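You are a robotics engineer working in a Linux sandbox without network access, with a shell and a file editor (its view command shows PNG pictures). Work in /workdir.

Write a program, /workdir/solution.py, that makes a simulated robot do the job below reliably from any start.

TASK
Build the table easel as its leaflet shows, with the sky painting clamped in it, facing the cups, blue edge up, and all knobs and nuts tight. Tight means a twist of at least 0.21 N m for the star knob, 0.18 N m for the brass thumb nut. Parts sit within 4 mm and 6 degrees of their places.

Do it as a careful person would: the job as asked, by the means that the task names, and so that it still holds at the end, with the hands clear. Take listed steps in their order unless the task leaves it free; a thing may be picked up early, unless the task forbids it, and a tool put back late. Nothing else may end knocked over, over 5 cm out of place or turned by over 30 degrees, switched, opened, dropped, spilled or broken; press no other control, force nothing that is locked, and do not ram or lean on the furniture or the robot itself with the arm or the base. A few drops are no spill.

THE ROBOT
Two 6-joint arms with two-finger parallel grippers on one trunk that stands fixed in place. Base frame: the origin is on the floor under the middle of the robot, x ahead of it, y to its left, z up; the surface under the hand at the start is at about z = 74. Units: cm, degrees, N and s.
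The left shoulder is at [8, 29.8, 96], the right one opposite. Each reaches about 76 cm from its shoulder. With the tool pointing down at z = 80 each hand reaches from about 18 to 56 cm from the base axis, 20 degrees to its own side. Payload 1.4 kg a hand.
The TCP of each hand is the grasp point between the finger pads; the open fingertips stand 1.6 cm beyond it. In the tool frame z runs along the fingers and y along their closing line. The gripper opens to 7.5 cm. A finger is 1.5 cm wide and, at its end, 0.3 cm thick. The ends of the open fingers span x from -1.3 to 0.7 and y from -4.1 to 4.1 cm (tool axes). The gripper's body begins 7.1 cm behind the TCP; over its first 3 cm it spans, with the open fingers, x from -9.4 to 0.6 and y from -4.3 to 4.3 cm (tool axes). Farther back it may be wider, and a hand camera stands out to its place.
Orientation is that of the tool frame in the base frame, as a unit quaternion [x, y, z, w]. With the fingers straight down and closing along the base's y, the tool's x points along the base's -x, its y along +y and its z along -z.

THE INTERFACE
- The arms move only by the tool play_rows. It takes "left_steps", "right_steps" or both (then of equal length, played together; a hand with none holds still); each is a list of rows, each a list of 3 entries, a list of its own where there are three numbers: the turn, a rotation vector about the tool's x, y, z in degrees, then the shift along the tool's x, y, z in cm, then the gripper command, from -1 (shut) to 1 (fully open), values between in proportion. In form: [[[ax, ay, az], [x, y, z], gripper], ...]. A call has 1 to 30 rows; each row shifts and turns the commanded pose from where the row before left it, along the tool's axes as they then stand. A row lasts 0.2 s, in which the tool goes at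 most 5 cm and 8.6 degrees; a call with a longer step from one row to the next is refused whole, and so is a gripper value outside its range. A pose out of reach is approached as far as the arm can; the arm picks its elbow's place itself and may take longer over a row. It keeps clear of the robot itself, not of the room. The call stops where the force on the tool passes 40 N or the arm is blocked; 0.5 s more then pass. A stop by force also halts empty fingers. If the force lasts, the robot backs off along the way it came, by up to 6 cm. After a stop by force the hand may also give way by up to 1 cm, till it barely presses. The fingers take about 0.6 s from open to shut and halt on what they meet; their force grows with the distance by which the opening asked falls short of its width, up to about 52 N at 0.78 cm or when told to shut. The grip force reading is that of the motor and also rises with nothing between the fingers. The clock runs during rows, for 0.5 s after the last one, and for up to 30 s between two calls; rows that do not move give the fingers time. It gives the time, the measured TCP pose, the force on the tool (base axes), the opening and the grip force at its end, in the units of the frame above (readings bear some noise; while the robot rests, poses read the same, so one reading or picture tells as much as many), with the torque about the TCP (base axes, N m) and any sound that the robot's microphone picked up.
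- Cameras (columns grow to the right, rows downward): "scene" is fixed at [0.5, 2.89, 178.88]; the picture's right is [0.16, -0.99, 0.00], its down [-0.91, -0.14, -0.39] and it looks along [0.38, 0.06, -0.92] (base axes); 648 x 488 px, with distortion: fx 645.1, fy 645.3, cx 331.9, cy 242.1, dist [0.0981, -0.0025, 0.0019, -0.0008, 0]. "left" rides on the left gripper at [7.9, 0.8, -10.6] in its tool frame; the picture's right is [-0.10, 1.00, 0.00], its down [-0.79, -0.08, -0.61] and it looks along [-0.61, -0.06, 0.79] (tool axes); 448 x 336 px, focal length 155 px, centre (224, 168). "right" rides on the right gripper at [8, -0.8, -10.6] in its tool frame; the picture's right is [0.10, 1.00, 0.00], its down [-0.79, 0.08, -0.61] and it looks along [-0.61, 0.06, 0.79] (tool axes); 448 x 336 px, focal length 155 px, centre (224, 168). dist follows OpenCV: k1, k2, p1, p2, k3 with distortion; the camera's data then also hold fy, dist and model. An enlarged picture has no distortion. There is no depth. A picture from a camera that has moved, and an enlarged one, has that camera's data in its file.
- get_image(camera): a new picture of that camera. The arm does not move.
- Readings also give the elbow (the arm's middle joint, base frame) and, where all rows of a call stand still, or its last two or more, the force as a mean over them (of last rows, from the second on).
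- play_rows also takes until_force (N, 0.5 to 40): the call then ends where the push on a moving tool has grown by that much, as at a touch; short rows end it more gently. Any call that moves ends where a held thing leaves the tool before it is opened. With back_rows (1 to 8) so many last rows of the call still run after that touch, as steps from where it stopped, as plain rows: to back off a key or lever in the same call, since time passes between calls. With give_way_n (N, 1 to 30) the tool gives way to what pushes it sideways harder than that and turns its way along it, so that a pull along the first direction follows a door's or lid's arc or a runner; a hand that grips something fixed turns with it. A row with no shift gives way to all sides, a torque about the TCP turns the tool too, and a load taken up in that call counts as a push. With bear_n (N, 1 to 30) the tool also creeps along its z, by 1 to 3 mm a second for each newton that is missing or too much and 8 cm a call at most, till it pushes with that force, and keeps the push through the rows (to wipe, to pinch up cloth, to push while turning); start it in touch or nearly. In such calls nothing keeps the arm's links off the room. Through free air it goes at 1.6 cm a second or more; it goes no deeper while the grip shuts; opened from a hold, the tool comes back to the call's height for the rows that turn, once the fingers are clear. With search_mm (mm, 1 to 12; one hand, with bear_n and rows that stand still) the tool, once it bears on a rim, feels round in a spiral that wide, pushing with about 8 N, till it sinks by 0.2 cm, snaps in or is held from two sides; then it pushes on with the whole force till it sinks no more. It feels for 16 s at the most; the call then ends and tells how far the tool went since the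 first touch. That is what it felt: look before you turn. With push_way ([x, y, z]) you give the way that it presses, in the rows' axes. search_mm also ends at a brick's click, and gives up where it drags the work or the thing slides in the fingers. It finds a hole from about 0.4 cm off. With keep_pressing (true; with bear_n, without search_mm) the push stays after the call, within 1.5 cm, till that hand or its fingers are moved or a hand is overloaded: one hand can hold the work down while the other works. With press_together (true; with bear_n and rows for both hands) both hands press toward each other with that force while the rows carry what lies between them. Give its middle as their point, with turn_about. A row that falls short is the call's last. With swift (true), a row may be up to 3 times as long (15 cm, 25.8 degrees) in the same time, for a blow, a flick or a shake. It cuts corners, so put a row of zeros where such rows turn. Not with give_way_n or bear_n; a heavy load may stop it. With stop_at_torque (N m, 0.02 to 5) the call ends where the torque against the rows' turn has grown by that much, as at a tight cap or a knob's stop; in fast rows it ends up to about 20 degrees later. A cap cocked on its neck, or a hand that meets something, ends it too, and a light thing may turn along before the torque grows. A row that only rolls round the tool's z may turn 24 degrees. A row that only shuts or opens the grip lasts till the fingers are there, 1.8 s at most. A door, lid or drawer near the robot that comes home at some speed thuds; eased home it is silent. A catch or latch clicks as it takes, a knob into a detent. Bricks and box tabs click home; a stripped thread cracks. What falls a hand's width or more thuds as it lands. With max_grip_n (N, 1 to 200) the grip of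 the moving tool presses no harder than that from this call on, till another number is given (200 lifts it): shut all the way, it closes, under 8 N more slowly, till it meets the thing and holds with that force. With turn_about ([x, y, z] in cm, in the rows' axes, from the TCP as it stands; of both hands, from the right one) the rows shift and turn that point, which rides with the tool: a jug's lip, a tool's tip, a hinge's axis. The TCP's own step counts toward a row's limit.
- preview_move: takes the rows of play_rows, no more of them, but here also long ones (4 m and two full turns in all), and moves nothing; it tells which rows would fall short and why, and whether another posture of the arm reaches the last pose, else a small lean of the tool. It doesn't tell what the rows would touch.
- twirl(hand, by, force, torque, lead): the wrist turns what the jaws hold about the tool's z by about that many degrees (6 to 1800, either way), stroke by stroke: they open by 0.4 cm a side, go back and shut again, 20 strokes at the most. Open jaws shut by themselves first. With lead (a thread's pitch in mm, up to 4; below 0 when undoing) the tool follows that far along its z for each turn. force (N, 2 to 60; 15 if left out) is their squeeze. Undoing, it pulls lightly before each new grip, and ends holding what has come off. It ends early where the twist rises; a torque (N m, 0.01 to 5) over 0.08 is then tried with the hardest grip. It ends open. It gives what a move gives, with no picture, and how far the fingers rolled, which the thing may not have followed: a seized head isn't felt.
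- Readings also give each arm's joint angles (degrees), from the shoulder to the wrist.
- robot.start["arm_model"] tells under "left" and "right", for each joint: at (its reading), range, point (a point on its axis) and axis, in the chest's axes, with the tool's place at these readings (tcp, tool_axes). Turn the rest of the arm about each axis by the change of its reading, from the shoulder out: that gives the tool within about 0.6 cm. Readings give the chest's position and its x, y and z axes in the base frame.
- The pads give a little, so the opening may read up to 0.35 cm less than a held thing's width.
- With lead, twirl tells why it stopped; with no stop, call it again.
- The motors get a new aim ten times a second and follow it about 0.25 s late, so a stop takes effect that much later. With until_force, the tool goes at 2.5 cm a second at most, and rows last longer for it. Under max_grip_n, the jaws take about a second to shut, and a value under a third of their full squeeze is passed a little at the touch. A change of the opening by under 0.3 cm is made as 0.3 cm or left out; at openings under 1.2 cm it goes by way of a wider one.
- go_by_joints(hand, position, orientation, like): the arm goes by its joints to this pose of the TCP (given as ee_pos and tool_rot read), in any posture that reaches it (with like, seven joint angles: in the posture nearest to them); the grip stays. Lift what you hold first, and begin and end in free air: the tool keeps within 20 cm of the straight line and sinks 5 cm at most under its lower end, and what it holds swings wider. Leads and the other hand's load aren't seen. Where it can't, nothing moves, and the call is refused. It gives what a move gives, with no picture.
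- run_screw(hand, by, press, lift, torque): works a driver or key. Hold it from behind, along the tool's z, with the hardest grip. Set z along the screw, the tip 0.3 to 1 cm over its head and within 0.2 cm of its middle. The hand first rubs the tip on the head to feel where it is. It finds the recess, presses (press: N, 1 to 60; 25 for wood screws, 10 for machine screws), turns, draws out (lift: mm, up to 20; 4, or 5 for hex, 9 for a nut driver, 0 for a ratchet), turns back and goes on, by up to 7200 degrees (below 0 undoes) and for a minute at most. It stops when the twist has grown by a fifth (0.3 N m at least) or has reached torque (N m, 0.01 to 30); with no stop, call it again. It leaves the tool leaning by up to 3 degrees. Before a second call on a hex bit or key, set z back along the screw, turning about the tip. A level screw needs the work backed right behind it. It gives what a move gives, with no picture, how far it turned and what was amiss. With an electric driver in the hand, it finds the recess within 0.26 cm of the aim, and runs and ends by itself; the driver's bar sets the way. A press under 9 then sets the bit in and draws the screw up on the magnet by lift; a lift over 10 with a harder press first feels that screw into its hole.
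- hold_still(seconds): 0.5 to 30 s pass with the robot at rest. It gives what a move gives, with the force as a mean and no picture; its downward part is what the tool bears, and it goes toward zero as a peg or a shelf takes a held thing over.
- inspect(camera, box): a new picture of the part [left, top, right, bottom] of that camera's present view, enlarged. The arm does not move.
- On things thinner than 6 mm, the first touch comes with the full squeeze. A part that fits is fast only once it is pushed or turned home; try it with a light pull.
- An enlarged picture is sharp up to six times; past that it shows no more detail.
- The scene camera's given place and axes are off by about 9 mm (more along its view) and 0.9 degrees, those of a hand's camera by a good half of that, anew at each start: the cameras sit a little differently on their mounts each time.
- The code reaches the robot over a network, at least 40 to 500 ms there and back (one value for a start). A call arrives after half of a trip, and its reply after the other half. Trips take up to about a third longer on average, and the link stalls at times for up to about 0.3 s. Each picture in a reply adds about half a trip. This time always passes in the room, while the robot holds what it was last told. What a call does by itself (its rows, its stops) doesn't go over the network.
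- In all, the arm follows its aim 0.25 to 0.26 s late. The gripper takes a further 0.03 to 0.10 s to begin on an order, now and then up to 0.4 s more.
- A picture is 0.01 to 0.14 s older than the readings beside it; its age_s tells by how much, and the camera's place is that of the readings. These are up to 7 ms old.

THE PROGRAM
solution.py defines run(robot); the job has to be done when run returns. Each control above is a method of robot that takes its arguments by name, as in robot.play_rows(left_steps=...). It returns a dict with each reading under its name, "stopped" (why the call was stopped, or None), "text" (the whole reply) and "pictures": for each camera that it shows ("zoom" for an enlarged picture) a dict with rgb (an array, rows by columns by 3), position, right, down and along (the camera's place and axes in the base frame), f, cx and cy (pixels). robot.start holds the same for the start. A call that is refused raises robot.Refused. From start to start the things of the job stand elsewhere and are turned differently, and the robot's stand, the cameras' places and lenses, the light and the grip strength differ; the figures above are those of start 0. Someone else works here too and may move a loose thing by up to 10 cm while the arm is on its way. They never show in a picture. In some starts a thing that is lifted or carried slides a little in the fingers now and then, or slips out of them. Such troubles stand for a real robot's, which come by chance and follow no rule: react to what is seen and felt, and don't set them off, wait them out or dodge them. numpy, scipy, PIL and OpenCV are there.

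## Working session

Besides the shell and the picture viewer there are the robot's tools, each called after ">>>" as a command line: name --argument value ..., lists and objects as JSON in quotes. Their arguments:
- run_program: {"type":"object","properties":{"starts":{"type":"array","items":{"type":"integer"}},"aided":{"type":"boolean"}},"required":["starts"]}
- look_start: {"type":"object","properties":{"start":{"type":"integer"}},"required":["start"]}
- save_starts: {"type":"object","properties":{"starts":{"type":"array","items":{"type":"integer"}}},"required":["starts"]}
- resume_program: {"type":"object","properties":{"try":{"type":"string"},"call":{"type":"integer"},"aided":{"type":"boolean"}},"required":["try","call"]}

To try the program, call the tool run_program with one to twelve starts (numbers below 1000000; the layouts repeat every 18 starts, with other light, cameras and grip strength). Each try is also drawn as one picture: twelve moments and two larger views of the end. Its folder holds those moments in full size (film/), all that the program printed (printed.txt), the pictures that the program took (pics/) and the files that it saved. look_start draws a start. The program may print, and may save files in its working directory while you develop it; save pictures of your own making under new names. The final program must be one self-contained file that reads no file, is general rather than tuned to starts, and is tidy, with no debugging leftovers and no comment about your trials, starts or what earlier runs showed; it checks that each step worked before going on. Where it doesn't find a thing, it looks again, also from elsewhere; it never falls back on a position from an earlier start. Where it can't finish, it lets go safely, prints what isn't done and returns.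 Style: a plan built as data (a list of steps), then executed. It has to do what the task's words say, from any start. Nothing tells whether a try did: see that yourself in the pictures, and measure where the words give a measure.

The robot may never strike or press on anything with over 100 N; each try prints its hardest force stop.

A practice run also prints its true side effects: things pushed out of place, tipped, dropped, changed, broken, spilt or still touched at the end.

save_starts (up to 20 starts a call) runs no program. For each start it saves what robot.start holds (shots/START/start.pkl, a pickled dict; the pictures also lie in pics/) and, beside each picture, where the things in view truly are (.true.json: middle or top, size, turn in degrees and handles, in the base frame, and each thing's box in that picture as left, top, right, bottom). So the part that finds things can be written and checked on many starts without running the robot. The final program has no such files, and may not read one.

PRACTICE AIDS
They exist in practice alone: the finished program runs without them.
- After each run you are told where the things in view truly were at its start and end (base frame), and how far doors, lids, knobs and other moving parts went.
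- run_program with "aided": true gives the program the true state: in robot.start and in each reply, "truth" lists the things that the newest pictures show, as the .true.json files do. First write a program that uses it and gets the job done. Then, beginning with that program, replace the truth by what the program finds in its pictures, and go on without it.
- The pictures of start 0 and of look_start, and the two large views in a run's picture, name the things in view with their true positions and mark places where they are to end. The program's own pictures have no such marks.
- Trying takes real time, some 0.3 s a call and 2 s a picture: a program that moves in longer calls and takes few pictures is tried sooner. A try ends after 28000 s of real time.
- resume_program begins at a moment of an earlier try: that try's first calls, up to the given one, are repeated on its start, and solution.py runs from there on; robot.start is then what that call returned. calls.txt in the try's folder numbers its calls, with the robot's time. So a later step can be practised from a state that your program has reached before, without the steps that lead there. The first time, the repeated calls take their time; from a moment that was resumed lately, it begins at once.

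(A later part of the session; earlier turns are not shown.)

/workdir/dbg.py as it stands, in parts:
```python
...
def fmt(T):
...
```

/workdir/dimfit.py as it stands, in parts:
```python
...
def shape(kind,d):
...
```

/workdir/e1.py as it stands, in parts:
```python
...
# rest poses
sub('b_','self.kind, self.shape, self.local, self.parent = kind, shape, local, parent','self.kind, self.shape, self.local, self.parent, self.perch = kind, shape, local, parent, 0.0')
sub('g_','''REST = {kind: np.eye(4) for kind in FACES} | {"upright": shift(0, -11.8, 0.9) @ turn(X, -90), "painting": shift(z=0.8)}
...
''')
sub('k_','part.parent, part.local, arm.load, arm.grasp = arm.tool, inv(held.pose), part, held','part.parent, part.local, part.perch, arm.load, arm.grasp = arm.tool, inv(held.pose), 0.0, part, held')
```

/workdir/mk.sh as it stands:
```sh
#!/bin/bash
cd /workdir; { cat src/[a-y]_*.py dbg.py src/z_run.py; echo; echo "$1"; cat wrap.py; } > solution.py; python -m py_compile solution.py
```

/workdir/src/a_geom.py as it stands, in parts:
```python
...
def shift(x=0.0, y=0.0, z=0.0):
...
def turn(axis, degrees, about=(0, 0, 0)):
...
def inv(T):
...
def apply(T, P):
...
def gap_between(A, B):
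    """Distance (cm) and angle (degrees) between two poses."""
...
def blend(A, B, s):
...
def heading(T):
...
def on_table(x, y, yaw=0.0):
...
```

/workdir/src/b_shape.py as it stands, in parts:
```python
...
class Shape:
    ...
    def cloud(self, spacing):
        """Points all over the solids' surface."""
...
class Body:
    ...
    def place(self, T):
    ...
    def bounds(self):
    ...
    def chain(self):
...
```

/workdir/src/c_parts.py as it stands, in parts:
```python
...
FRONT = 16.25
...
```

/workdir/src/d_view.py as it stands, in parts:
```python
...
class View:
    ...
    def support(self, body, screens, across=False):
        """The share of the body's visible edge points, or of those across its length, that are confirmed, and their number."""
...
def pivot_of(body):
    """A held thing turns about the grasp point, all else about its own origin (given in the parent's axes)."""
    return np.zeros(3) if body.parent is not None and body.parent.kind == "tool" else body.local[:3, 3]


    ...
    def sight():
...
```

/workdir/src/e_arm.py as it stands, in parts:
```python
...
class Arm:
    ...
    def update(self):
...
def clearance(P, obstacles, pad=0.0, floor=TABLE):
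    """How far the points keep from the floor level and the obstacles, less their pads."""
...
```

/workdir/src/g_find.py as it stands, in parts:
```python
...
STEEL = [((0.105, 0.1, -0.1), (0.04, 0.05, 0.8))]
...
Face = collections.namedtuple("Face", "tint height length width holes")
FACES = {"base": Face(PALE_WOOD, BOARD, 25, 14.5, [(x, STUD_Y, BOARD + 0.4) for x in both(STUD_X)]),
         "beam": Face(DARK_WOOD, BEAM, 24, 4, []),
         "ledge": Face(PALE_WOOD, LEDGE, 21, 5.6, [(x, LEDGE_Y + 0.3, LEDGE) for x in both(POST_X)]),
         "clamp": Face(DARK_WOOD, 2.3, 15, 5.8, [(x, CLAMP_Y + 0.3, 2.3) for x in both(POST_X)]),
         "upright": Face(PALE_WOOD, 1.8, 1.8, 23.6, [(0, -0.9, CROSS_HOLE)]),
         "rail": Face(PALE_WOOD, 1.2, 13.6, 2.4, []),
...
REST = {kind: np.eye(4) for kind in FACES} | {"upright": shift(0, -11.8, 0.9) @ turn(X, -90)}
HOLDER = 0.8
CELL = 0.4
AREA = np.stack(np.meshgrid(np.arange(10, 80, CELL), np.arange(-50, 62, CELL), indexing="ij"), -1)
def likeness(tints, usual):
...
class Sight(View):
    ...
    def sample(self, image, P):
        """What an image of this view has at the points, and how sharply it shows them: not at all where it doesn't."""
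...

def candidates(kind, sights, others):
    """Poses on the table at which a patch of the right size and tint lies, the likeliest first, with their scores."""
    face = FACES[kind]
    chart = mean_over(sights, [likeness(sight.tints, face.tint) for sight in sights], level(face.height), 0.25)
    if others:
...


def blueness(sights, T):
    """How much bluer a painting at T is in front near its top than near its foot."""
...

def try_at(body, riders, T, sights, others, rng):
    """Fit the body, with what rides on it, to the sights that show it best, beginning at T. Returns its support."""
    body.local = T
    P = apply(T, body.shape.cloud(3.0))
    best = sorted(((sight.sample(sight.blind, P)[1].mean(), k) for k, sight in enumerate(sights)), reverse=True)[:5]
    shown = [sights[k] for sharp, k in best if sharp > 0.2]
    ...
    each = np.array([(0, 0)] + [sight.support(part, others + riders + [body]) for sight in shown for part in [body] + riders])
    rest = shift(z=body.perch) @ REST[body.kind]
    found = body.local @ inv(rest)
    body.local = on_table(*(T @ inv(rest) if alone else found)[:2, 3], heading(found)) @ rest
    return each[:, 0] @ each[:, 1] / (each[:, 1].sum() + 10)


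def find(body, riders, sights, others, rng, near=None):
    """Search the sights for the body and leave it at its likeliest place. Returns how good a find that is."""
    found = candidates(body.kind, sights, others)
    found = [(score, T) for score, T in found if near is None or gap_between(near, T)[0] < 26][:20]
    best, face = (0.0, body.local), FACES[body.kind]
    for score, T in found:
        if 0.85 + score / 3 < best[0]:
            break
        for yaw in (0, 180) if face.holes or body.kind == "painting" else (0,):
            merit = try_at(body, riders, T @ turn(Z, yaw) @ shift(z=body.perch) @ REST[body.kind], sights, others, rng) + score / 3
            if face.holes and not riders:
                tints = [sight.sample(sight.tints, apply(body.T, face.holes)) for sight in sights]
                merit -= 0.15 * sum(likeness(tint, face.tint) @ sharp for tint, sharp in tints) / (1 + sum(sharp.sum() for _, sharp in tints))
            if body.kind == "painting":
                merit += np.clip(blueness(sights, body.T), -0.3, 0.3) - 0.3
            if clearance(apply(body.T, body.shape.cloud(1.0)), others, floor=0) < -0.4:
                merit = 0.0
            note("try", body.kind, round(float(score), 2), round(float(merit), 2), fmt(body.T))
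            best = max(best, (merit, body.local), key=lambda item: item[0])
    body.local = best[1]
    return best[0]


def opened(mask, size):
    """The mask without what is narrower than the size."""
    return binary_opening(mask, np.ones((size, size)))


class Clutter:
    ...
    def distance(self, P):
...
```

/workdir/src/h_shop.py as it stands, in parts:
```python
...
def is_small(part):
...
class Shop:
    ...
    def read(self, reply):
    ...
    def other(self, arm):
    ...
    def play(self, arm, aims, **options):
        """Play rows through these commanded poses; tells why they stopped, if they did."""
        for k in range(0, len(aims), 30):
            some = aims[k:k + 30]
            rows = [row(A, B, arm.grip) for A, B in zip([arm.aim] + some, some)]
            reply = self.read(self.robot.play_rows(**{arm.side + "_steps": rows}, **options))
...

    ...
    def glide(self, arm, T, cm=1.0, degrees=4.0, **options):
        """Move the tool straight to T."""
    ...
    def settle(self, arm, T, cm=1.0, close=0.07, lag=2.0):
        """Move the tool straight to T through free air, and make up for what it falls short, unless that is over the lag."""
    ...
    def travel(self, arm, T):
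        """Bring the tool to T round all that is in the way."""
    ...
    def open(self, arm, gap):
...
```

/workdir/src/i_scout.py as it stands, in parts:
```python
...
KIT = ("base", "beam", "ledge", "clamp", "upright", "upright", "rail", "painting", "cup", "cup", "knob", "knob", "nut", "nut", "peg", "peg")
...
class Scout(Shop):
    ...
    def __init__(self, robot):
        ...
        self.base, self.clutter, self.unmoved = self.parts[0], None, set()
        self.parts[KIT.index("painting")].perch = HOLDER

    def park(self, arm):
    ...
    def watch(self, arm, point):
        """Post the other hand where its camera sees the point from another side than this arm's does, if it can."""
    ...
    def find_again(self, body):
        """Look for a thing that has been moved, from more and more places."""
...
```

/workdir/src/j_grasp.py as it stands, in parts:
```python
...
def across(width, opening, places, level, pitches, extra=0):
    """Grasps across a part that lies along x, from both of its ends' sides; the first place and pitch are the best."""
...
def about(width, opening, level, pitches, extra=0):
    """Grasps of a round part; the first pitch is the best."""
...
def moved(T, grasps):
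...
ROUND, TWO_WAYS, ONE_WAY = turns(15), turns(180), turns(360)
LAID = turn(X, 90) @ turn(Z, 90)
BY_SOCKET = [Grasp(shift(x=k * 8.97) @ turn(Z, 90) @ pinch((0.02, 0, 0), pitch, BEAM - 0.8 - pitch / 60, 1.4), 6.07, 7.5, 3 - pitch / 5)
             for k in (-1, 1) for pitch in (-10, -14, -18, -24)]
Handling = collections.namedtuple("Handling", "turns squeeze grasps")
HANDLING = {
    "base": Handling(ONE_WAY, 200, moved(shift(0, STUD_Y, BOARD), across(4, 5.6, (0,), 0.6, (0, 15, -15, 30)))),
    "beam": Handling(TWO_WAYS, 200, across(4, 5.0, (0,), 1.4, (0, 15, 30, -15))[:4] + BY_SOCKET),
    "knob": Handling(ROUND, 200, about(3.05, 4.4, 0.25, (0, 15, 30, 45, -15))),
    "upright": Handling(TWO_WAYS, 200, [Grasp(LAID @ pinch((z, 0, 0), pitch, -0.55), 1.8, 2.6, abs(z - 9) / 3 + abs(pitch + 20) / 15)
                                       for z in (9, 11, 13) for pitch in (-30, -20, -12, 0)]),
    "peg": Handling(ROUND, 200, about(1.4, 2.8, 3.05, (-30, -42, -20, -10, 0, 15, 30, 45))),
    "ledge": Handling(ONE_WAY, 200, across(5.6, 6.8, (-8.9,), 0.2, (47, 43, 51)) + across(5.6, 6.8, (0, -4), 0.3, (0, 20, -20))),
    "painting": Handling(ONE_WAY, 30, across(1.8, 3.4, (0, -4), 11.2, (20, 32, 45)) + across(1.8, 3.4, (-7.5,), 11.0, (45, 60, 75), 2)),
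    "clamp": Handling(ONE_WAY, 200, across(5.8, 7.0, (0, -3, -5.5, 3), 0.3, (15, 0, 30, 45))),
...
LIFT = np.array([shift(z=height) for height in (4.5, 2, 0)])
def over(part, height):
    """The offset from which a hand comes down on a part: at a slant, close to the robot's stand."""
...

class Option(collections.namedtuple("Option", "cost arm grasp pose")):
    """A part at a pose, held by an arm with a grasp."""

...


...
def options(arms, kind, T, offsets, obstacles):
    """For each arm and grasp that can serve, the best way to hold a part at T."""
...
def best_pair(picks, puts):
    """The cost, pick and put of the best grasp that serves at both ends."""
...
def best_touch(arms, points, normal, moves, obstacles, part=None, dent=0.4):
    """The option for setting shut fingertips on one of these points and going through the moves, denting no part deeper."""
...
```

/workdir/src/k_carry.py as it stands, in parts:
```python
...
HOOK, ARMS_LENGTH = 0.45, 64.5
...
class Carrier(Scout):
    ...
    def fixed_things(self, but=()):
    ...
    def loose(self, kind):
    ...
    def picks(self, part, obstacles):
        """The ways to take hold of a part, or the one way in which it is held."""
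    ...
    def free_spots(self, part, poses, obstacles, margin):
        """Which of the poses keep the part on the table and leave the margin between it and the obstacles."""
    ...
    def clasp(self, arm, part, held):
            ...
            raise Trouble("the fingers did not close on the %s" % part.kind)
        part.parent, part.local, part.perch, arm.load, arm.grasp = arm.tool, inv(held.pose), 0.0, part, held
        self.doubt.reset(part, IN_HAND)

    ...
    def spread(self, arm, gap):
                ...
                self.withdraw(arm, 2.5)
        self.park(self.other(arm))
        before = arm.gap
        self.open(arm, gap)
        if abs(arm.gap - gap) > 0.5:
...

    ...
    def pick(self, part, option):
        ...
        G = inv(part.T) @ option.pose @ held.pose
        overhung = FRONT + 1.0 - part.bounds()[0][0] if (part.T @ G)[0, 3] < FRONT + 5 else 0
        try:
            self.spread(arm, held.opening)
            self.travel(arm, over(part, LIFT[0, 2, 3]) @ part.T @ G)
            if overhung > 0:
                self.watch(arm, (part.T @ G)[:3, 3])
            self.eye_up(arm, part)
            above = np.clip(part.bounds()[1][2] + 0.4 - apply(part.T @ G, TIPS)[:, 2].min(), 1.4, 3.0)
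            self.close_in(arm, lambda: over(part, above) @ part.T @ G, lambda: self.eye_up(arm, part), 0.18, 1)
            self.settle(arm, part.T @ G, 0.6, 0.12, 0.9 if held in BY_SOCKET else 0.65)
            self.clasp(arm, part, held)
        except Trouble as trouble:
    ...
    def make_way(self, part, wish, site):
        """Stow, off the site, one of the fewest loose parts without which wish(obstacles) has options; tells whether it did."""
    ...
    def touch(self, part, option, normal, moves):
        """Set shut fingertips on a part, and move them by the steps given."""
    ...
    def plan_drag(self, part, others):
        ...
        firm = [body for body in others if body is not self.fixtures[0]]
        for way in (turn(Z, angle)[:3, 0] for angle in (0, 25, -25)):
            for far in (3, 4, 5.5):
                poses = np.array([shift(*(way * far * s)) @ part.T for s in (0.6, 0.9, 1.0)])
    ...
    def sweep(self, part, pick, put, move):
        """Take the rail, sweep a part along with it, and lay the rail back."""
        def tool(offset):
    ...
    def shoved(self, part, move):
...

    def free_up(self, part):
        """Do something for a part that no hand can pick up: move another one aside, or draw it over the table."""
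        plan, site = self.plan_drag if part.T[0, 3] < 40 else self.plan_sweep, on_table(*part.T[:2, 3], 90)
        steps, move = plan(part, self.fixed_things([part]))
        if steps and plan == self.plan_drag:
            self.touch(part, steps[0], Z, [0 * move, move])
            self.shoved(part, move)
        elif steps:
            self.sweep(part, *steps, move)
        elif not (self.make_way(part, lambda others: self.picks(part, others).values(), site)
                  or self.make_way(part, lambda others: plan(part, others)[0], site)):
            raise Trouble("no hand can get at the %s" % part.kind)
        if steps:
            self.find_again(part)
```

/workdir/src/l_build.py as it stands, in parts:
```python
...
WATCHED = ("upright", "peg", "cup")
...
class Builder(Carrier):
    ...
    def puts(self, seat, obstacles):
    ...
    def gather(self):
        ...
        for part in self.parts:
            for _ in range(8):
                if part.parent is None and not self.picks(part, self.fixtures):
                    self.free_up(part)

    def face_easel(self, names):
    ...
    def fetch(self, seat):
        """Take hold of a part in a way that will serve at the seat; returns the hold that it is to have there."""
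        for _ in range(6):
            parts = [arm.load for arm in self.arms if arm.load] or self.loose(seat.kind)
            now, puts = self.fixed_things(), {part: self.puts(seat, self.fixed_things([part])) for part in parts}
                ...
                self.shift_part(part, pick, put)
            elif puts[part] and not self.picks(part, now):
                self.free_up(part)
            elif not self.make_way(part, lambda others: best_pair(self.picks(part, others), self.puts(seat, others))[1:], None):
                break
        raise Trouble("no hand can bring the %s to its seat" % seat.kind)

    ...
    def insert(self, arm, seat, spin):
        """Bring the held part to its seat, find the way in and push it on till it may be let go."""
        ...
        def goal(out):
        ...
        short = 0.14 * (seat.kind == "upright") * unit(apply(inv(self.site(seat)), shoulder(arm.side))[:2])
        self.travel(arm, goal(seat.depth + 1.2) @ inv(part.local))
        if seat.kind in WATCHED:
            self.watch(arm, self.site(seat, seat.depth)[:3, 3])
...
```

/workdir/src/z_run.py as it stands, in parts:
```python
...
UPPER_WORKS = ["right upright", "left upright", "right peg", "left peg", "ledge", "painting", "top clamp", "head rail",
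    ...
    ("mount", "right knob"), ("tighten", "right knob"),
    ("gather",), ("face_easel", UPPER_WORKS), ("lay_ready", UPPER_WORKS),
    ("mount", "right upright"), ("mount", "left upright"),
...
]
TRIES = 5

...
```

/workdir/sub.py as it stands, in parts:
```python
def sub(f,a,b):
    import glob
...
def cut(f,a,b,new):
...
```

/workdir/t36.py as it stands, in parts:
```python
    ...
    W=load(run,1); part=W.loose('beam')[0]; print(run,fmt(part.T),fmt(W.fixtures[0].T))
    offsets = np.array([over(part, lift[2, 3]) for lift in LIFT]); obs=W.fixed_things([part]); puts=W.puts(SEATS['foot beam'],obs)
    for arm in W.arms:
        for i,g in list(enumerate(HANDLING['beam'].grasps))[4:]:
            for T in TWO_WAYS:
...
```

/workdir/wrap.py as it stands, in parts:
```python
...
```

```bash
cd /workdir && cat > t37.py <<'E'
import pickle,sys
f=open('runs/%s/replies.pkl'%sys.argv[1],'rb'); k=0
while True:
    try: name,kw,r=pickle.load(f)
    except EOFError: break
    if name=='play_rows':
        side='left' if 'left_steps' in kw else 'right'
        if kw[side+'_steps'][-1][2]==-1 and ('max_grip_n' in kw or r['stopped'] or last):
            print(k,side,{a:b for a,b in kw.items() if 'steps' not in a},r[side+'_finger_gap'],r[side+'_grasp_force'],r[side+'_ee_pos'],(r['stopped'] or '')[:60],[(t['centre'],t['tilt']) for t in r.get('truth',[]) if 'painting' in t['name']])
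        last='max_grip_n' in kw
    k+=1
E
python t37.py 038_start79; python t37.py 038_start83; grep -h "lifted" runs/038*/log.txt
```

```text
42 left {'max_grip_n': 200} 6.05 52.0 [17.72, 13.07, 79.1]  [([43.8, -5.5, 81.3], 0)]
43 left {} 6.05 51.9 [18.36, 12.91, 79.21]  [([43.8, -5.5, 81.3], 0)]
90 right {'max_grip_n': 30} 1.77 26.7 [43.86, -5.81, 87.41]  [([43.8, -5.5, 81.3], 0)]
91 right {} 0.1 0.1 [43.89, -5.75, 91.61] stopped in row 7 (right hand): the held thing left the tool; [([43.7, -5.6, 81.3], 0)]
108 right {'max_grip_n': 30} 1.77 30.7 [43.72, -5.56, 86.66]  [([43.7, -5.6, 81.3], 0)]
109 right {} 0.0 5.0 [43.67, -5.67, 90.84] stopped in row 7 (right hand): the held thing left the tool; [([43.7, -5.7, 81.3], 0)]
124 right {'max_grip_n': 30} 1.77 27.4 [43.67, -5.69, 86.76]  [([43.6, -5.7, 81.3], 0)]
125 right {} 1.77 27.1 [43.65, -5.76, 91.0]  [([43.6, -5.7, 85.5], 0)]
81 left {'max_grip_n': 200} 6.04 50.7 [18.07, 22.74, 78.42]  [([47.9, -16.6, 81.3], 0)]
82 left {} 6.04 51.1 [20.06, 23.0, 78.64]  [([47.9, -16.6, 81.3], 0)]
127 right {'max_grip_n': 200} 5.78 50.8 [36.27, -16.71, 75.95]  [([47.9, -16.6, 81.3], 0)]
128 right {} 5.78 51.0 [36.23, -16.72, 80.3]  [([47.9, -16.6, 81.3], 0)]
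152 left {'max_grip_n': 200} 2.48 51.3 [22.68, -15.2, 77.36]  [([47.9, -16.6, 81.3], 0)]
153 left {} 2.48 51.4 [22.65, -15.0, 81.46]  [([47.9, -16.6, 81.3], 0)]
 142 #50 lifted [0.03 0.   0.02] [-0.1 -0.1  0. ]
 204 #85 lifted [0.07 0.   0.06] [-0.  -0.5  0. ]
 359 #160 lifted [-0.21  0.01  0.07] [0.1 0.4 0.2]
 405 #181 lifted [ 0.09 -0.01 -0.01] [-0.1 -0.4  0.1]
 559 #249 lifted [0.25 0.01 0.18] [ 0.2 -0.1  0. ]
 605 #271 lifted [ 0.12 -0.02  0.07] [-0.1 -0.4 -0. ]
 692 #314 lifted [ 0.12 -0.01  0.13] [-0.  -0.3 -0. ]
 787 #363 lifted [-0.18  0.02  0.15] [ 0.2 -0.4  0. ]
 872 #417 lifted [0.08 0.01 0.06] [ 0.3 -0.8  0. ]
 160 #46 lifted [ 0.02  0.06 -0.2 ] [-0.2 -0.3 -0.5]
 413 #126 lifted [ 0.11 -0.29  0.18] [-0.6 -0.6  0.5]
 222 #86 lifted [-0.01  0.33 -0.47] [ 0.4  0.5 -0. ]
 314 #129 lifted [-0.06 -0.   -0.04] [-0.1  0.3  0. ]
 392 #155 lifted [ 0.19 -0.    0.18] [-0.  -0.9 -0. ]
 132 #41 lifted [-0.04  0.25 -0.4 ] [ 0.8  0.9 -0.5]
 234 #93 lifted [-0.06  0.   -0.17] [ 0.4  0.1 -0. ]
```

```bash
cd /workdir && grep -n "perch\|HOLDER" src/*.py fake.py top.py t29.py t36.py | grep -v "^src/g_find" ; cat > ed5.py <<'E'
exec(open('sub.py').read())
sub('h_', '''        for k in range(0, len(aims), 30):
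            some = aims[k:k + 30]
''', '''        longest = np.array([4.9, 8.4]) * (3 if options.get("swift") else 1)
        aims = [blend(A, B, (k + 1) / n) for A, B in zip([arm.aim] + aims, aims)
                for n in [1 + int(max(gap_between(A, B) / longest))] for k in range(n)]
        for k in range(0, len(aims), 30):
            some = aims[k:k + 30]
''')
sub('l_', '''        self.travel(arm, goal(seat.depth + 1.2) @ inv(part.local))
        if seat.kind in WATCHED:''', '''        self.park(self.other(arm))
        self.travel(arm, goal(seat.depth + 1.2) @ inv(part.local))
        if seat.kind in WATCHED:''')
# stances
sub('g_', '''HOLDER = 0.8
''', '''# How a part may lie, the usual way first: the painting comes in a holder, and a peg may topple.
STANCES = {kind: [(face, REST[kind])] for kind, face in FACES.items()}
STANCES["painting"].insert(0, (FACES["painting"], shift(z=0.8)))
STANCES["peg"].append((Face(STEEL, 1.2, 1.2, 4.6, []), shift(0, -2.7, 0.7) @ turn(X, -90)))
''')
sub('g_', '''def candidates(kind, sights, others):
    """Poses on the table at which a patch of the right size and tint lies, the likeliest first, with their scores."""
    face = FACES[kind]
''', '''def candidates(face, sights, others):
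    """Poses on the table at which a patch of the right size and tint lies, the likeliest first, with their scores."""
''')
sub('g_', '''def try_at(body, riders, T, sights, others, rng):
    """Fit the body, with what rides on it, to the sights that show it best, beginning at T. Returns its support."""
    body.local = T
    P = apply(T, body.shape.cloud(3.0))
''', '''def try_at(body, riders, T, rest, sights, others, rng):
    """Fit the body, with what rides on it, to the sights that show it best, beginning at T. Returns its support."""
    body.local = T @ rest
    P = apply(body.T, body.shape.cloud(3.0))
''')
sub('g_', '''    rest = shift(z=body.perch) @ REST[body.kind]
    found = body.local @ inv(rest)
    body.local = on_table(*(T @ inv(rest) if alone else found)[:2, 3], heading(found)) @ rest
''', '''    found = body.local @ inv(rest)
    body.local = on_table(*(T if alone else found)[:2, 3], heading(found)) @ rest
''')
cut('g_', 'def find(body', 'def opened', '''def find(body, riders, sights, others, rng, near=None):
    """Search the sights for the body and leave it at its likeliest place. Returns how good a find that is."""
    best, firm = (0.0, body.local), [other for other in others if is_small(body) or not is_small(other)]
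    for face, rest in STANCES[body.kind][:1 if near is None else None]:
        found = [(score, T) for score, T in candidates(face, sights, others) if near is None or gap_between(near, T)[0] < 26]
        two_ended = face.holes or body.kind == "painting" or rest[2, 2] < 0.5
        for score, T in found[:20]:
            if 0.85 + score / 3 < best[0] and body.kind != "painting":
                break
            for yaw in (0, 180) if two_ended else (0,):
                merit = try_at(body, riders, T @ turn(Z, yaw), rest, sights, others, rng) + score / 3
                if face.holes and not riders:
                    tints = [sight.sample(sight.tints, apply(body.T, face.holes)) for sight in sights]
                    merit -= 0.15 * sum(likeness(tint, face.tint) @ sharp for tint, sharp in tints) / (1 + sum(sharp.sum() for _, sharp in tints))
                if body.kind == "painting":
                    merit += np.clip(blueness(sights, body.T), -0.3, 0.3) - 0.3
                if clearance(apply(body.T, body.shape.cloud(1.0)), firm, floor=0) < -0.4:
                    merit = 0.0
                note("try", body.kind, round(float(score), 2), round(float(merit), 2), fmt(body.T))
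                best = max(best, (merit, body.local), key=lambda item: item[0])
            if 0.85 + score / 3 < best[0]:
                break
    body.local = best[1]
    return best[0]


''')
sub('g_', '''            if 0.85 + score / 3 < best[0] and body.kind != "painting":
                break
''', '''            if 0.85 + score / 3 < best[0] and score < found[0][0]:
                break
''')
sub('g_', '''            if 0.85 + score / 3 < best[0]:
                break
    body.local''', '''    body.local''')
sub('i_', '''        self.parts[KIT.index("painting")].perch = HOLDER
''', '')
sub('k_', 'part.parent, part.local, part.perch, arm.load, arm.grasp = arm.tool, inv(held.pose), 0.0, part, held', 'part.parent, part.local, arm.load, arm.grasp = arm.tool, inv(held.pose), part, held')
sub('j_', '''about(1.4, 2.8, 3.05, (-30, -42, -20, -10, 0, 15, 30, 45))),''', '''about(1.4, 2.8, 3.05, (-30, -42, -20, -10, 0, 15, 30, 45))
                    + moved(LAID @ turn(Z, 180), across(1.4, 2.8, (-3.9,), -0.5, (46, 35, 20), 4)[:3])),''')
sub('j_', '"painting": Handling(ONE_WAY, 30,', '"painting": Handling(ONE_WAY, 200,')
# overhung picks
sub('j_', '''class Option(''', '''def overhang(part):
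    """How far a part has to slide out from under the stand before it can be lifted."""
    return max(0.0, FRONT + 0.6 - part.bounds()[0][0])


class Option(''')
sub('k_', '''        offsets = np.array([over(part, lift[2, 3]) for lift in LIFT])
        found = options(self.arms, part.kind, part.T, offsets, [body for body in obstacles if part not in body.chain()])
''', '''        obstacles = [body for body in obstacles if part not in body.chain()]
        slide = [shift(overhang(part), 0, height) for height in (4.5, 0.4) if overhang(part)]
        if slide and clearance(apply(slide[1] @ part.T, part.shape.cloud(1.0)), [body for body in obstacles if body.kind in HANDLING], floor=0) < 0.3:
            return {}
        found = options(self.arms, part.kind, part.T, np.array(slide + [over(part, lift[2, 3]) for lift in LIFT]), obstacles)
''')
sub('k_', '''        overhung = FRONT + 1.0 - part.bounds()[0][0] if (part.T @ G)[0, 3] < FRONT + 5 else 0
''', '')
sub('k_', '''            if overhung > 0:
                self.watch(''', '''            if overhang(part) and (part.T @ G)[0, 3] < FRONT + 5:
                self.watch(''')
sub('k_', '''            self.settle(arm, part.T @ G, 0.6, 0.12, 0.9 if held in BY_SOCKET else 0.65)
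            self.clasp''', '''            self.settle(arm, part.T @ G, 0.6, *((0.9, 0.9) if held in BY_SOCKET else (0.12, 0.65)))
            slide = overhang(part)
            self.clasp''')
sub('k_', '''        if overhung > 0:
            self.glide(arm, shift(overhung, 0, 0.4) @ arm.tool.T, 0.5)
''', '''        if slide:
            self.glide(arm, shift(slide + 0.2, 0, 0.4) @ arm.tool.T, 0.5)
''')
sub('z_', 'TRIES = 5', 'TRIES = 8')
E
python ed5.py; grep -n "perch" src/*.py; cat t36.py; cat allfake.sh
```

```text
src/b_shape.py:123:        self.kind, self.shape, self.local, self.parent, self.perch = kind, shape, local, parent, 0.0
src/i_scout.py:21:        self.parts[KIT.index("painting")].perch = HOLDER
src/k_carry.py:85:        part.parent, part.local, part.perch, arm.load, arm.grasp = arm.tool, inv(held.pose), 0.0, part, held
src/b_shape.py:123:        self.kind, self.shape, self.local, self.parent, self.perch = kind, shape, local, parent, 0.0
import sys,os,pickle,numpy as np,builtins
os.chdir('/workdir/tmp')
G={'__name__':'sol'}; exec(compile(open('/workdir/solution.py').read(),'solution.py','exec'),G); builtins._G=G
globals().update({k:v for k,v in G.items() if not k.startswith('__')})
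def load(run,k):
    class U(pickle.Unpickler):
        def persistent_load(self,p): return None if p=='robot' else SHAPES[p]
    return U(open('/workdir/runs/%s/state_%d.pkl'%(run,k),'rb')).load()[1]
if __name__=='__main__':
  for run in ('037_start72','037_start61','037_start65'):
    W=load(run,1); part=W.loose('beam')[0]; print(run,fmt(part.T),fmt(W.fixtures[0].T))
    offsets = np.array([over(part, lift[2, 3]) for lift in LIFT]); obs=W.fixed_things([part]); puts=W.puts(SEATS['foot beam'],obs)
    for arm in W.arms:
        for i,g in list(enumerate(HANDLING['beam'].grasps))[4:]:
            for T in TWO_WAYS:
                qs=[arm.joints_for(o@part.T@T@g.pose,1) for o in offsets]
                if slack(np.array(qs)).min()>-5: print(arm.side,i,(part.T@T@g.pose)[:3,3].round(1),'slack %.0f'%slack(np.array(qs)).min(),'own',[round(arm.room([q],7.5,[]),2) for q in qs],'stand %.2f'%arm.room(qs,7.5,W.fixtures[:1],own=False),'all %.2f'%arm.room(qs,7.5,obs,own=False),'strain %.1f'%strain(arm,offsets@part.T@T@g.pose),(arm,g) in puts)
export OMP_NUM_THREADS=1; cd /workdir; L="${@:-0 1 2 3 4 5 6 7 8 9 10 11 12 13 14 15 16 17}"; echo $L | tr ' ' '\n' | xargs -P 2 -I{} sh -c 'python fake.py {} > tmp/f{}.txt 2>&1'; for s in $L; do cat tmp/f$s.txt | uniq -f2 | head -${N:-12}; done
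```

```bash
cd /workdir && python - <<'E'
exec(open('sub.py').read())
sub('b_','self.kind, self.shape, self.local, self.parent, self.perch = kind, shape, local, parent, 0.0','self.kind, self.shape, self.local, self.parent = kind, shape, local, parent')
E
./mk.sh; grep -v "play\|study\|align\|find " runs/038_start83/log.txt | cut -c1-200 | tail -32; cat bench2.py; cat t29.py
```

```text
 136 #44 choose beam 9.1 left 5
 150 #51 watch 1.29 [10.81  7.8  93.07] [-157.2   65.1   27.7] [  1.89 -22.16  21.6 ]
 158 #56 TROUBLE mount the beam is not where it was
 172 #65 again beam 0.59 [33.2 31.6 74. ] [0.  0.  1.9] [17.51 13.28 74.  ] [ 0.   0.  91.7]
 181 #67 again beam 1.08 [17.58 14.7  74.  ] [ 0.   0.  90.9] [17.51 13.28 74.  ] [ 0.   0.  91.7]
 181 #67 choose beam 7.4 left 5
 186 #69 watch 1.45 [26.76  6.26 99.14] [-61.7 148.9  10.9] [  1.2  -26.02  27.67]
 222 #86 lifted [-0.01  0.33 -0.47] [ 0.4  0.5 -0. ]
 226 #89 seen 6.34 [-0.21 -0.11  6.34] [ 0.3  0.9 -0.6] [29.32  7.16 74.  ] [  0.    0.  -88.2]
 229 #92 seen 5.32 [-0.1   0.03  5.32] [ 0.4  0.3 -0.2] [29.32  7.14 74.  ] [  0.    0.  -88.2]
 233 #93 entry [0. 0.] 4.2 4.87395407903108 [ 0.03 -0.25  4.87] [-0.6 -0.4  0.5]
 233 #95 seen 4.97 [ 0.02 -0.12  4.97] [ 0.7 -0.3  0.6] [29.31  7.15 74.  ] [  0.    0.  -88.2]
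 235 #96 watch 0.77 [25.99 -2.95 91.42] [-157.2   65.1   27.7] [  1.54 -17.87  17.42]
 246 #102 seen 5.26 [-0.08  0.05  5.26] [0.2 0.  0.1] [29.32  7.14 74.  ] [  0.    0.  -88.3]
 249 #105 seen 5.31 [ 0.12 -0.08  5.31] [-0.1 -0.1  0.1] [29.33  7.15 74.  ] [  0.    0.  -88.3]
 256 #107 entry [0. 0.] 4.2 4.259470326802543 [0.   0.01 4.26] [-0.  -0.1 -0.1]
 256 #109 seen 4.24 [-0.06  0.07  4.24] [ 0.1 -0.1  0.1] [29.35  7.15 74.  ] [  0.    0.  -88.3]
 259 #110 down 2.94 [ 0.   -0.09  3.02] [-0.2 -0.1 -0. ]
 261 #111 down 1.64 [-0.03 -0.08  1.67] [ 0.  -0.1 -0. ]
 263 #112 down 0.34 [ 0.07 -0.07  0.42] [ 0.  -0.2  0.1]
 265 #113 down -0.2 [ 0.11 -0.1  -0.04] [-0.2 -0.4  0.1]
 265 #115 seen -0.02 [ 0.07 -0.08 -0.02] [-0.2 -0.3  0.1] [29.34  7.18 74.  ] [  0.    0.  -88.4]
 269 #119 seated foot beam [ 0.08 -0.08 -0.  ] [ 0.  -0.1  0.1] 0.9201388888888888 [([30.1, 7.1, 77.5], -88.0, 0), ([33.7, 7.1, 77.8], -88.0, 0)]
 269 #119 STEP 2 gather  cpu 92 real 377
 269 #119 shift clamp right 16 [ 54. -33.  74.] [  0.   0. 180.]
 314 #129 lifted [-0.06 -0.   -0.04] [-0.1  0.3  0. ]
 333 #137 shift nut left 0 [ 36. -12.  74.] [  0.   0. -60.]
 392 #155 lifted [ 0.19 -0.    0.18] [-0.  -0.9 -0. ]
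 410 #168 TROUBLE gather no hand can get at the rail
 410 #168 TROUBLE gather no hand can get at the rail
 410 #168 TROUBLE gather no hand can get at the rail
 410 #168 END cpu 154 real 507
PLAN = [("survey",), ("mount", "foot beam"), ("gather",), ("mount", "left cup"), ("mount", "right cup"), ("stand_clear",)]
TRIES = 3
import sys
sys.argv=sys.argv
from replay import *
import numpy as np
def rp(d,stop,src=None):
    d=os.path.abspath(d); code=open(src or d+'/solution.py').read(); os.makedirs('/workdir/tmp/replay',exist_ok=True); os.chdir('/workdir/tmp/replay')
    G={'__name__':'sol'}; exec(compile(code,'solution.py','exec'),G); G['Rec'].save=lambda *a:None; G['checkpoint']=lambda *a:True
    shoot=G['Shop'].shoot; G['SHOTS']=[]
    def keep(self,*a,**k): G['W']=self; v=shoot(self,*a,**k); G['SHOTS']=G['SHOTS'][-5:]+[v]; return v
    G['Shop'].shoot=keep
    return G
import pickle,builtins
def load(G,d,k,robot):
    builtins._G=G
    class U(pickle.Unpickler):
        def persistent_load(self,k): return robot if k=='robot' else G['SHAPES'][k]
    return U(open('%s/state_%d.pkl'%(d,k),'rb')).load()
def resume(run,k,stop,src=None,patch=None):
    """replay run from step k till call stop"""
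    d='/workdir/runs/'+run; G=rp(d,stop,src); R=Replay(d,10**9)
    import re; n0=int(re.search(r'#(\d+)',open(d+'/log.txt').read())[1]); R.n=n0
    c,w=load(G,d,k,R)
    while R.n<c: pickle.load(R.f); R.n+=1
    R.stop=stop; G['_C'][0]=c; G['W']=w
    if patch: patch(G)
    try:
        for step in G['PLAN'][k:]: G['attempt'](w,step)
    except End: pass
    os.chdir('/workdir'); return G
if __name__=='__main__':
    exec(open('/workdir/dev.py').read())
    ims=[]
    for run,stop in (('034_start54',35),('034_start56',34),('034_start62',34),('034_start63',34)):
        G=resume(run,1,stop); w=G['W']
        for v in G['SHOTS'][-2:]:
            arm=w.arms[0] if w.arms[0].reading[1,3]<45 else w.arms[1]
            im=draw(v,arm.fingers,w.screens(),2 if v.size[0]<500 else 1.4)
            ims.append(im)
        print(run,[ (a.side,fmt(inv(a.mount)@a.camera.local)) if 0 else untwist(inv(a.mount)@a.camera.local) for a in w.arms])
    sheet(ims[:2]+ims[2:8:2]+ims[3:4],cols=2)
```

```bash
cd /workdir && cat fake.py && cat top.py
```

```text
"""python fake.py layouts... : runs solution.py on a kinematic robot whose world is the program's own model"""
import sys,os,pickle,json,time,re,numpy as np
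def run(s,code):
    os.makedirs('/workdir/tmp/fake%d'%s,exist_ok=True); os.chdir('/workdir/tmp/fake%d'%s)
    G={'__name__':'sol'}; exec(compile(code,'solution.py','exec'),G); G['truths']=lambda *a:[]
    R=G['Rotation']
    class Fake:
        Refused=type('Refused',(Exception,),{})
        def __init__(f):
            f.start=pickle.load(open('/workdir/shots/%d/start.pkl'%s,'rb'))
            f.r={k:v for k,v in f.start.items() if k not in('pictures','truth')}; f.T={h:G['read_pose'](f.start,h) for h in('left','right')}; f.n=0; f.pics=0
        def play_rows(f,**k):
            G['_C'][0]+=1; f.r['stopped']=None; f.r['text']=''; m=3 if k.get('swift') else 1; f.r['time']+=.8; W=G['W']
            for h in f.T:
                rows=k.get(h+'_steps',[]); assert len(rows)<=30
                if 'stop_at_torque' in k and rows and min(W.out_of(G['SEATS'][n],p) for n,p in W.seated.items() if p.parent.kind=='tool')<0.03:
                    f.r['stopped']='torque'; rows=rows[:2]
                for a,b,g in rows:
                    assert np.linalg.norm(a)<8.61*m and np.linalg.norm(b)<5*m,(a,b)
                    f.T[h]=f.T[h]@G['twist'](np.r_[np.radians(a),b]); f.r[h+'_finger_gap']=3.75*(1+g) if g>-1 else W.__dict__.get('width',0); f.r['time']+=.2
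                    q=G['inverse'](h,f.T[h])
                    if G['slack'](q)<-1: G['say']('LIMIT',h,q.round())
                f.r[h+'_ee_pos']=f.T[h][:3,3].round(4).tolist(); f.r[h+'_tool_rot']=R.from_matrix(f.T[h][:3,:3]).as_quat().tolist()
            return dict(f.r)
    F=Fake(); B=G['Builder']; clasp=B.clasp; opn=B.open
    def begin(robot): G['W']=B(robot); return G['W']
    def checkpoint(w,k,step): G['say']('STEP',k,step[0],step[1] if len(step)>1 and isinstance(step[1],str) else '','cpu %.0f'%(time.process_time()-c)); return k<=int(os.environ.get('UPTO',99))
    G['begin']=begin; G['checkpoint']=checkpoint
    def fclasp(self,arm,part,held,*a,**k): self.width=held.width; return clasp(self,arm,part,held,*a,**k)
    def fopen(self,arm,gap): self.width=0; return opn(self,arm,gap)
    def shoot(*a,**k): F.pics+=1
    def survey(w):
        parts,clutter=pickle.load(open('/workdir/tmp/world%d.pkl'%s,'rb'))
        for b,(kind,T) in zip(w.parts,parts): b.local=T; w.things.append(b); w.doubt.reset(b,G['LYING'])
        w.clutter=G['Clutter'].__new__(G['Clutter']); w.clutter.__dict__.update(clutter); w.fixtures[1:]=[G['Body']('clutter',w.clutter,np.eye(4))]
        for arm in w.arms: w.park(arm)
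    rel=B.release
    def frel(self,arm,parent,T,doubt):
        part=arm.load; rel(self,arm,parent,T,doubt)
        if part.kind=='upright' and parent: part.local[2,3]=G['FOOT']
    B.release=frel
    B.find_again=lambda *a:None; B.bottomed=lambda *a:True; B.clasp=fclasp; B.open=fopen; B.shoot=shoot; B.survey=survey
    B.supports=lambda self,views,bodies,across=False:{b:(1.0,100) for b in bodies}
    B.study=lambda self,views,targets=None,**k:{t:(1.0,100) for t in self.things}
    if os.path.exists('/workdir/hook.py'): exec(open('/workdir/hook.py').read(),G)
    t=time.time(); c=time.process_time(); G['run'](F); G['_LOG'].close()
    L=open('log.txt').read().split('\n'); print('==',s,'%.0fs'%(time.time()-t),'sim %.0f pics %d calls %d'%(F.r['time'],F.pics,G['_C'][0]))
    keep=os.environ.get('K','TROUBLE|Error|File|LIMIT')
    print('\n'.join(l[:170] for l in L if re.search(keep,l) and '  play' not in l and 'turned' not in l),flush=True)
    return G
if __name__=='__main__':
    code=open('/workdir/solution.py').read()
    for s in sys.argv[1:]: G=run(int(s),code)
"""top.py layout[:upto] ... : top views of the fake world when the run has ended"""
import sys,os,cv2,numpy as np
import fake
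def top(G,extra=()):
    w=G['W']; S=6; im=np.full((85*S,135*S,3),235,np.uint8)
    def px(P): return np.c_[(65-P[:,1])*S,(85-P[:,0])*S].astype(np.int32)
    h=w.clutter.filled.sum(2)
    for (i,j) in np.argwhere(w.clutter.table>0):
        p=px(w.clutter.GRID[i,j][None])[0]; c=(215,235,215) if h[i,j]==0 else (int(255-h[i,j]*6),int(170-h[i,j]*6),int(170-h[i,j]*6))
        cv2.rectangle(im,tuple(int(x) for x in p-S//2),tuple(int(x) for x in p+S//2),c,-1)
    for b in w.fixtures[:1]+w.things+[b for a in w.arms for b in a.bodies()]+list(extra):
        for *_,c in b.shape.solids:
            cv2.polylines(im,[cv2.convexHull(px(G['apply'](b.T,c)))],True,(150,150,150) if b.kind in('robot','lens') else (0,0,160) if b.parent is None else (0,110,0),1,cv2.LINE_AA)
        if b.kind not in('robot','lens') and b.parent is None: cv2.putText(im,b.kind,tuple(int(x) for x in px(b.T[None,:3,3])[0]),0,.4,(0,0,0),1)
    for y in range(-60,61,20): cv2.putText(im,str(y),((65-y)*S,12),0,.4,(0,0,0),1)
    for x in range(20,81,20): cv2.putText(im,str(x),(0,(85-x)*S),0,.4,(0,0,0),1)
    return im
if __name__=='__main__':
    code=open('/workdir/solution.py').read(); ims=[]
    for a in sys.argv[1:]:
        s,*u=a.split(':'); os.environ['UPTO']=u[0] if u else '99'; G=fake.run(int(s),code); ims.append(top(G)); cv2.putText(ims[-1],a,(20,60),0,1,(0,0,0),2)
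    if len(ims)%2: ims.append(ims[0]*0)
    cv2.imwrite('/workdir/tmp/a.png',np.vstack([np.hstack(ims[k:k+2]) for k in range(0,len(ims),2)]))
```

```bash
cd /workdir && cat > t38.py <<'E'
import t29,pickle,numpy as np,cv2,top
def patch(G): G['TRIES']=1; G['PLAN']=G['PLAN'][:3]
G=t29.resume('038_start83',2,1000,None,patch)
W=G['W']; cv2.imwrite('/workdir/tmp/a.png',top.top(G))
globals().update({k:v for k,v in G.items() if not k.startswith('__') and k not in('top','run')})
part=W.loose('rail')[0]; print(fmt(part.T),part.bounds())
for t in W.things: print(t.kind,fmt(t.T))
others=W.fixed_things([part]); firm=[b for b in others if b is not W.fixtures[0]]
lo, hi = part.bounds(); tp, behind = np.r_[(lo + hi)[:2] / 2, hi[2] - HOOK], np.arange(0, 15, 0.1)
for oth in (others,W.fixtures):
  for angle in (0,25,-25):
    way=turn(Z,angle)[:3,0]
    for far in (3,4,5.5):
        poses = np.array([shift(*(way * far * s)) @ part.T for s in (0.6, 0.9, 1.0)])
        edge = behind[part.shape.distance(apply(inv(part.T), tp - behind[:, None] * way)) < 0.01].max()
        move, points = (far + 1) * way, [tp - (edge + past) * way for past in (0.8, 1.2)]
        print(angle,far,W.free_spots(part, poses, [b for b in oth if b is not W.fixtures[0]], 0.4),len(options(W.arms, part.kind, poses[1], LIFT, oth)),best_touch(W.arms, points, Z, [0 * move, move], oth, part, 0.1) is not None,best_touch(W.arms, points, Z, [0 * move, move], oth) is not None, points[0])
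E
time python t38.py 2>&1 | tail -40
```

```text
[ 17.49 -11.7   74.  ] [ 0.   0.  83.6] (array([ 15.54, -18.6 ,  74.  ]), array([19.44, -4.81, 75.2 ]))
base [29.16  7.16 74.  ] [  0.    0.  -88.5]
beam [32.82  7.17 76.  ] [ -0.2   0.1 -88.5]
ledge [28.78 43.33 74.  ] [  -0.    -0.  -166.9]
clamp [ 54.13 -32.99  74.  ] [  -0.    -0.  -179.4]
upright [20.36 35.35 74.9 ] [-69.2  69.4 -69.4]
upright [16.63 28.57 74.9 ] [-68.7  70.1 -70.1]
rail [ 17.49 -11.7   74.  ] [ 0.   0.  83.6]
painting [ 47.19 -16.69  74.8 ] [  0.    0.  -75.1]
cup [ 17.81 -25.87  74.  ] [ 0.  0. -0.]
knob [41.27  4.48 74.  ] [0. 0. 0.]
knob [49.92  2.2  74.  ] [ 0.  0. -0.]
nut [53.12 22.15 74.  ] [0. 0. 0.]
nut [ 36.   -11.97  74.  ] [  0.   0. -60.]
peg [53.08 12.86 74.  ] [0. 0. 0.]
peg [43.49 11.03 74.  ] [0. 0. 0.]
cup [ 28.17 -30.41  74.  ] [ 0.  0. -0.]
0 3 [ True False False] 0 False True [ 15.49 -11.7   74.75]
0 4 [False False False] 11 False False [ 15.49 -11.7   74.75]
0 5.5 [False False False] 33 False False [ 15.49 -11.7   74.75]
25 3 [ True False False] 0 False True [ 15.49 -12.63  74.75]
25 4 [ True False False] 3 False False [ 15.49 -12.63  74.75]
25 5.5 [False False False] 22 False False [ 15.49 -12.63  74.75]
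-25 3 [ True  True  True] 0 False True [ 15.67 -10.86  74.75]
-25 4 [ True  True  True] 7 False True [ 15.67 -10.86  74.75]
-25 5.5 [ True  True  True] 28 False False [ 15.67 -10.86  74.75]
0 3 [ True  True  True] 1 True True [ 15.49 -11.7   74.75]
0 4 [ True  True  True] 15 True True [ 15.49 -11.7   74.75]
0 5.5 [ True  True  True] 39 True True [ 15.49 -11.7   74.75]
25 3 [ True  True  True] 0 True True [ 15.49 -12.63  74.75]
25 4 [ True  True  True] 8 True True [ 15.49 -12.63  74.75]
25 5.5 [ True  True  True] 34 True True [ 15.49 -12.63  74.75]
-25 3 [ True  True  True] 0 True True [ 15.67 -10.86  74.75]
-25 4 [ True  True  True] 8 True True [ 15.67 -10.86  74.75]
-25 5.5 [ True  True  True] 33 True True [ 15.67 -10.86  74.75]
real	1m23.268s
user	1m26.464s
sys	0m0.195s
```

View /workdir/tmp/a.png

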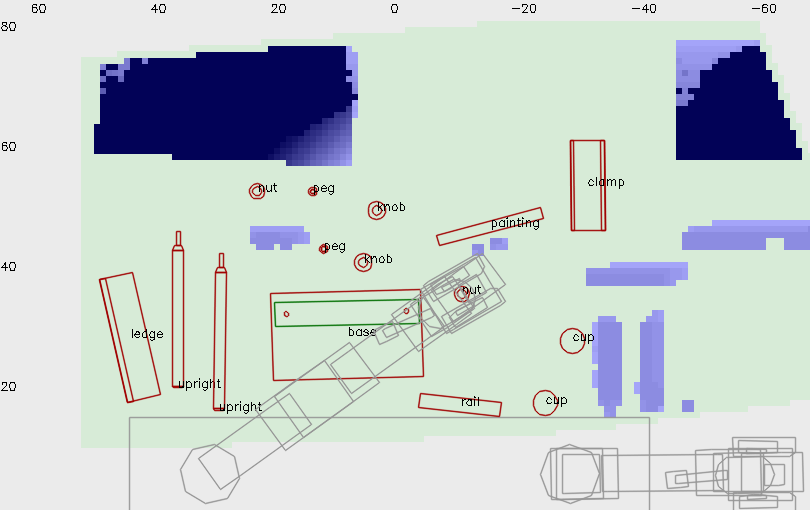

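```bash
cd /workdir && cat > ed6.py <<'E'
exec(open('sub.py').read())
cut('k_','    def free_up(self, part):',None,'''    def free_up(self, part):
        """Do something for a part that no hand can pick up: move another aside, or draw it over the table. Tells whether it did."""
        plan, site = self.plan_drag if part.T[0, 3] < 40 else self.plan_sweep, on_table(*part.T[:2, 3], 90)
        steps, move = plan(part, self.fixed_things([part]))
        if not steps:
            return (self.make_way(part, lambda others: self.picks(part, others).values(), site)
                    or self.make_way(part, lambda others: plan(part, others)[0], site))
        if plan == self.plan_drag:
            self.touch(part, steps[0], Z, [0 * move, move])
            self.shoved(part, move)
        else:
            self.sweep(part, *steps, move)
        self.find_again(part)
        return True
''')
sub('k_','for angle in (0, 25, -25)):\n            for far in (3, 4, 5.5):','for angle in (0, 15, -15, 30, -30)):\n            for far in (3.5, 4.5, 6):')
sub('l_','''            for _ in range(8):
                if part.parent is None and not self.picks(part, self.fixtures):
                    self.free_up(part)
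''','''            for _ in range(8):
                if part.parent or self.picks(part, self.fixtures) or not self.free_up(part):
                    break
''')
sub('l_','''            elif puts[part] and not self.picks(part, now):
                self.free_up(part)
            elif not self.make_way(part, lambda others: best_pair(self.picks(part, others), self.puts(seat, others))[1:], None):
                break
''','''            elif not (puts[part] and not self.picks(part, now) and self.free_up(part)
                      or self.make_way(part, lambda others: best_pair(self.picks(part, others), self.puts(seat, others))[1:], None)):
                break
''')
sub('l_','for _ in range(6):\n            parts = [arm.load','for _ in range(8):\n            parts = [arm.load')
sub('z_','("face_easel", UPPER_WORKS), ("lay_ready"','("face_easel", UPPER_WORKS), ("gather",), ("lay_ready"')
E
python ed6.py; ./mk.sh; time K='TROUBLE|Error|File|LIMIT|shift|touch|sweep' N=14 ./allfake.sh 0 7 11 14
```

```text
done
== 0 60s sim 1495 pics 368 calls 539
  10 #2 shift peg left 0 [27. 42. 74.] [  0.   0. -30.]
 426 #165 shift base left 0 [36. 14. 74.] [  0.   0. -70.]
 456 #176 shift ledge left 12 [48. 45. 74.] [  0.   0. -60.]
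Not done: ('mount', 'left peg') there is no free way for the right arm
== 7 112s sim 705 pics 161 calls 250
 378 #150 shift painting right 6 [ 48. -12.  74.] [  -0.   -0. -165.]
 414 #162 touch rail right [17.19 -3.27 75.94] [  76.4 -132.4  -48.2] [[0.0, 0.0, 0.0], [4.5, 0.0, 0.0]]
 432 #168 shift base left 0 [36. 20. 74.] [  0.   0. -50.]
 470 #181 shift ledge left 6 [42. 51. 74.] [  0.   0. -30.]
 500 #192 shift painting right 6 [27. -9. 74.] [ -0.  -0. -90.]
 705 #250 TROUBLE mount there is no free way for the right arm
done
== 11 120s sim 1650 pics 401 calls 595
 369 #149 shift nut left 0 [42.  0. 74.] [  0.   0. -15.]
 401 #160 touch rail right [ 17.06 -10.45  75.94] [  76.4 -132.4  -48.2] [[0.0, -0.0, 0.0], [4.8, -2.7, 0.0]]
 429 #168 shift clamp right 16 [ 33. -21.  74.] [  0.   0. 180.]
 462 #180 shift nut right 0 [54. -6. 74.] [  0.   0. -15.]
 493 #191 shift base left 0 [36.  4. 74.] [  0.   0. -50.]
 532 #204 shift painting left 5 [51. 45. 74.] [  0.   0. -15.]
 571 #217 shift clamp right 17 [ 33. -18.  74.] [  0.   0. -60.]
 609 #230 shift cup right 5 [ 45. -27.  74.] [  0.   0. -75.]
 897 #309 shift ledge left 12 [36. 42. 74.] [  0.   0. -45.]
done
== 14 66s sim 1477 pics 359 calls 540
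 365 #146 shift base left 0 [36.  4. 74.] [  0.   0. -70.]
 405 #160 shift painting left 13 [ 51. -30.  74.] [  0.   0. -60.]
 432 #171 shift rail right 17 [ 24. -21.  74.] [  0.   0. -75.]
 726 #253 shift ledge left 14 [39. 30. 74.] [  0.   0. -60.]
real	3m0.593s
user	5m56.396s
sys	0m0.761s
```

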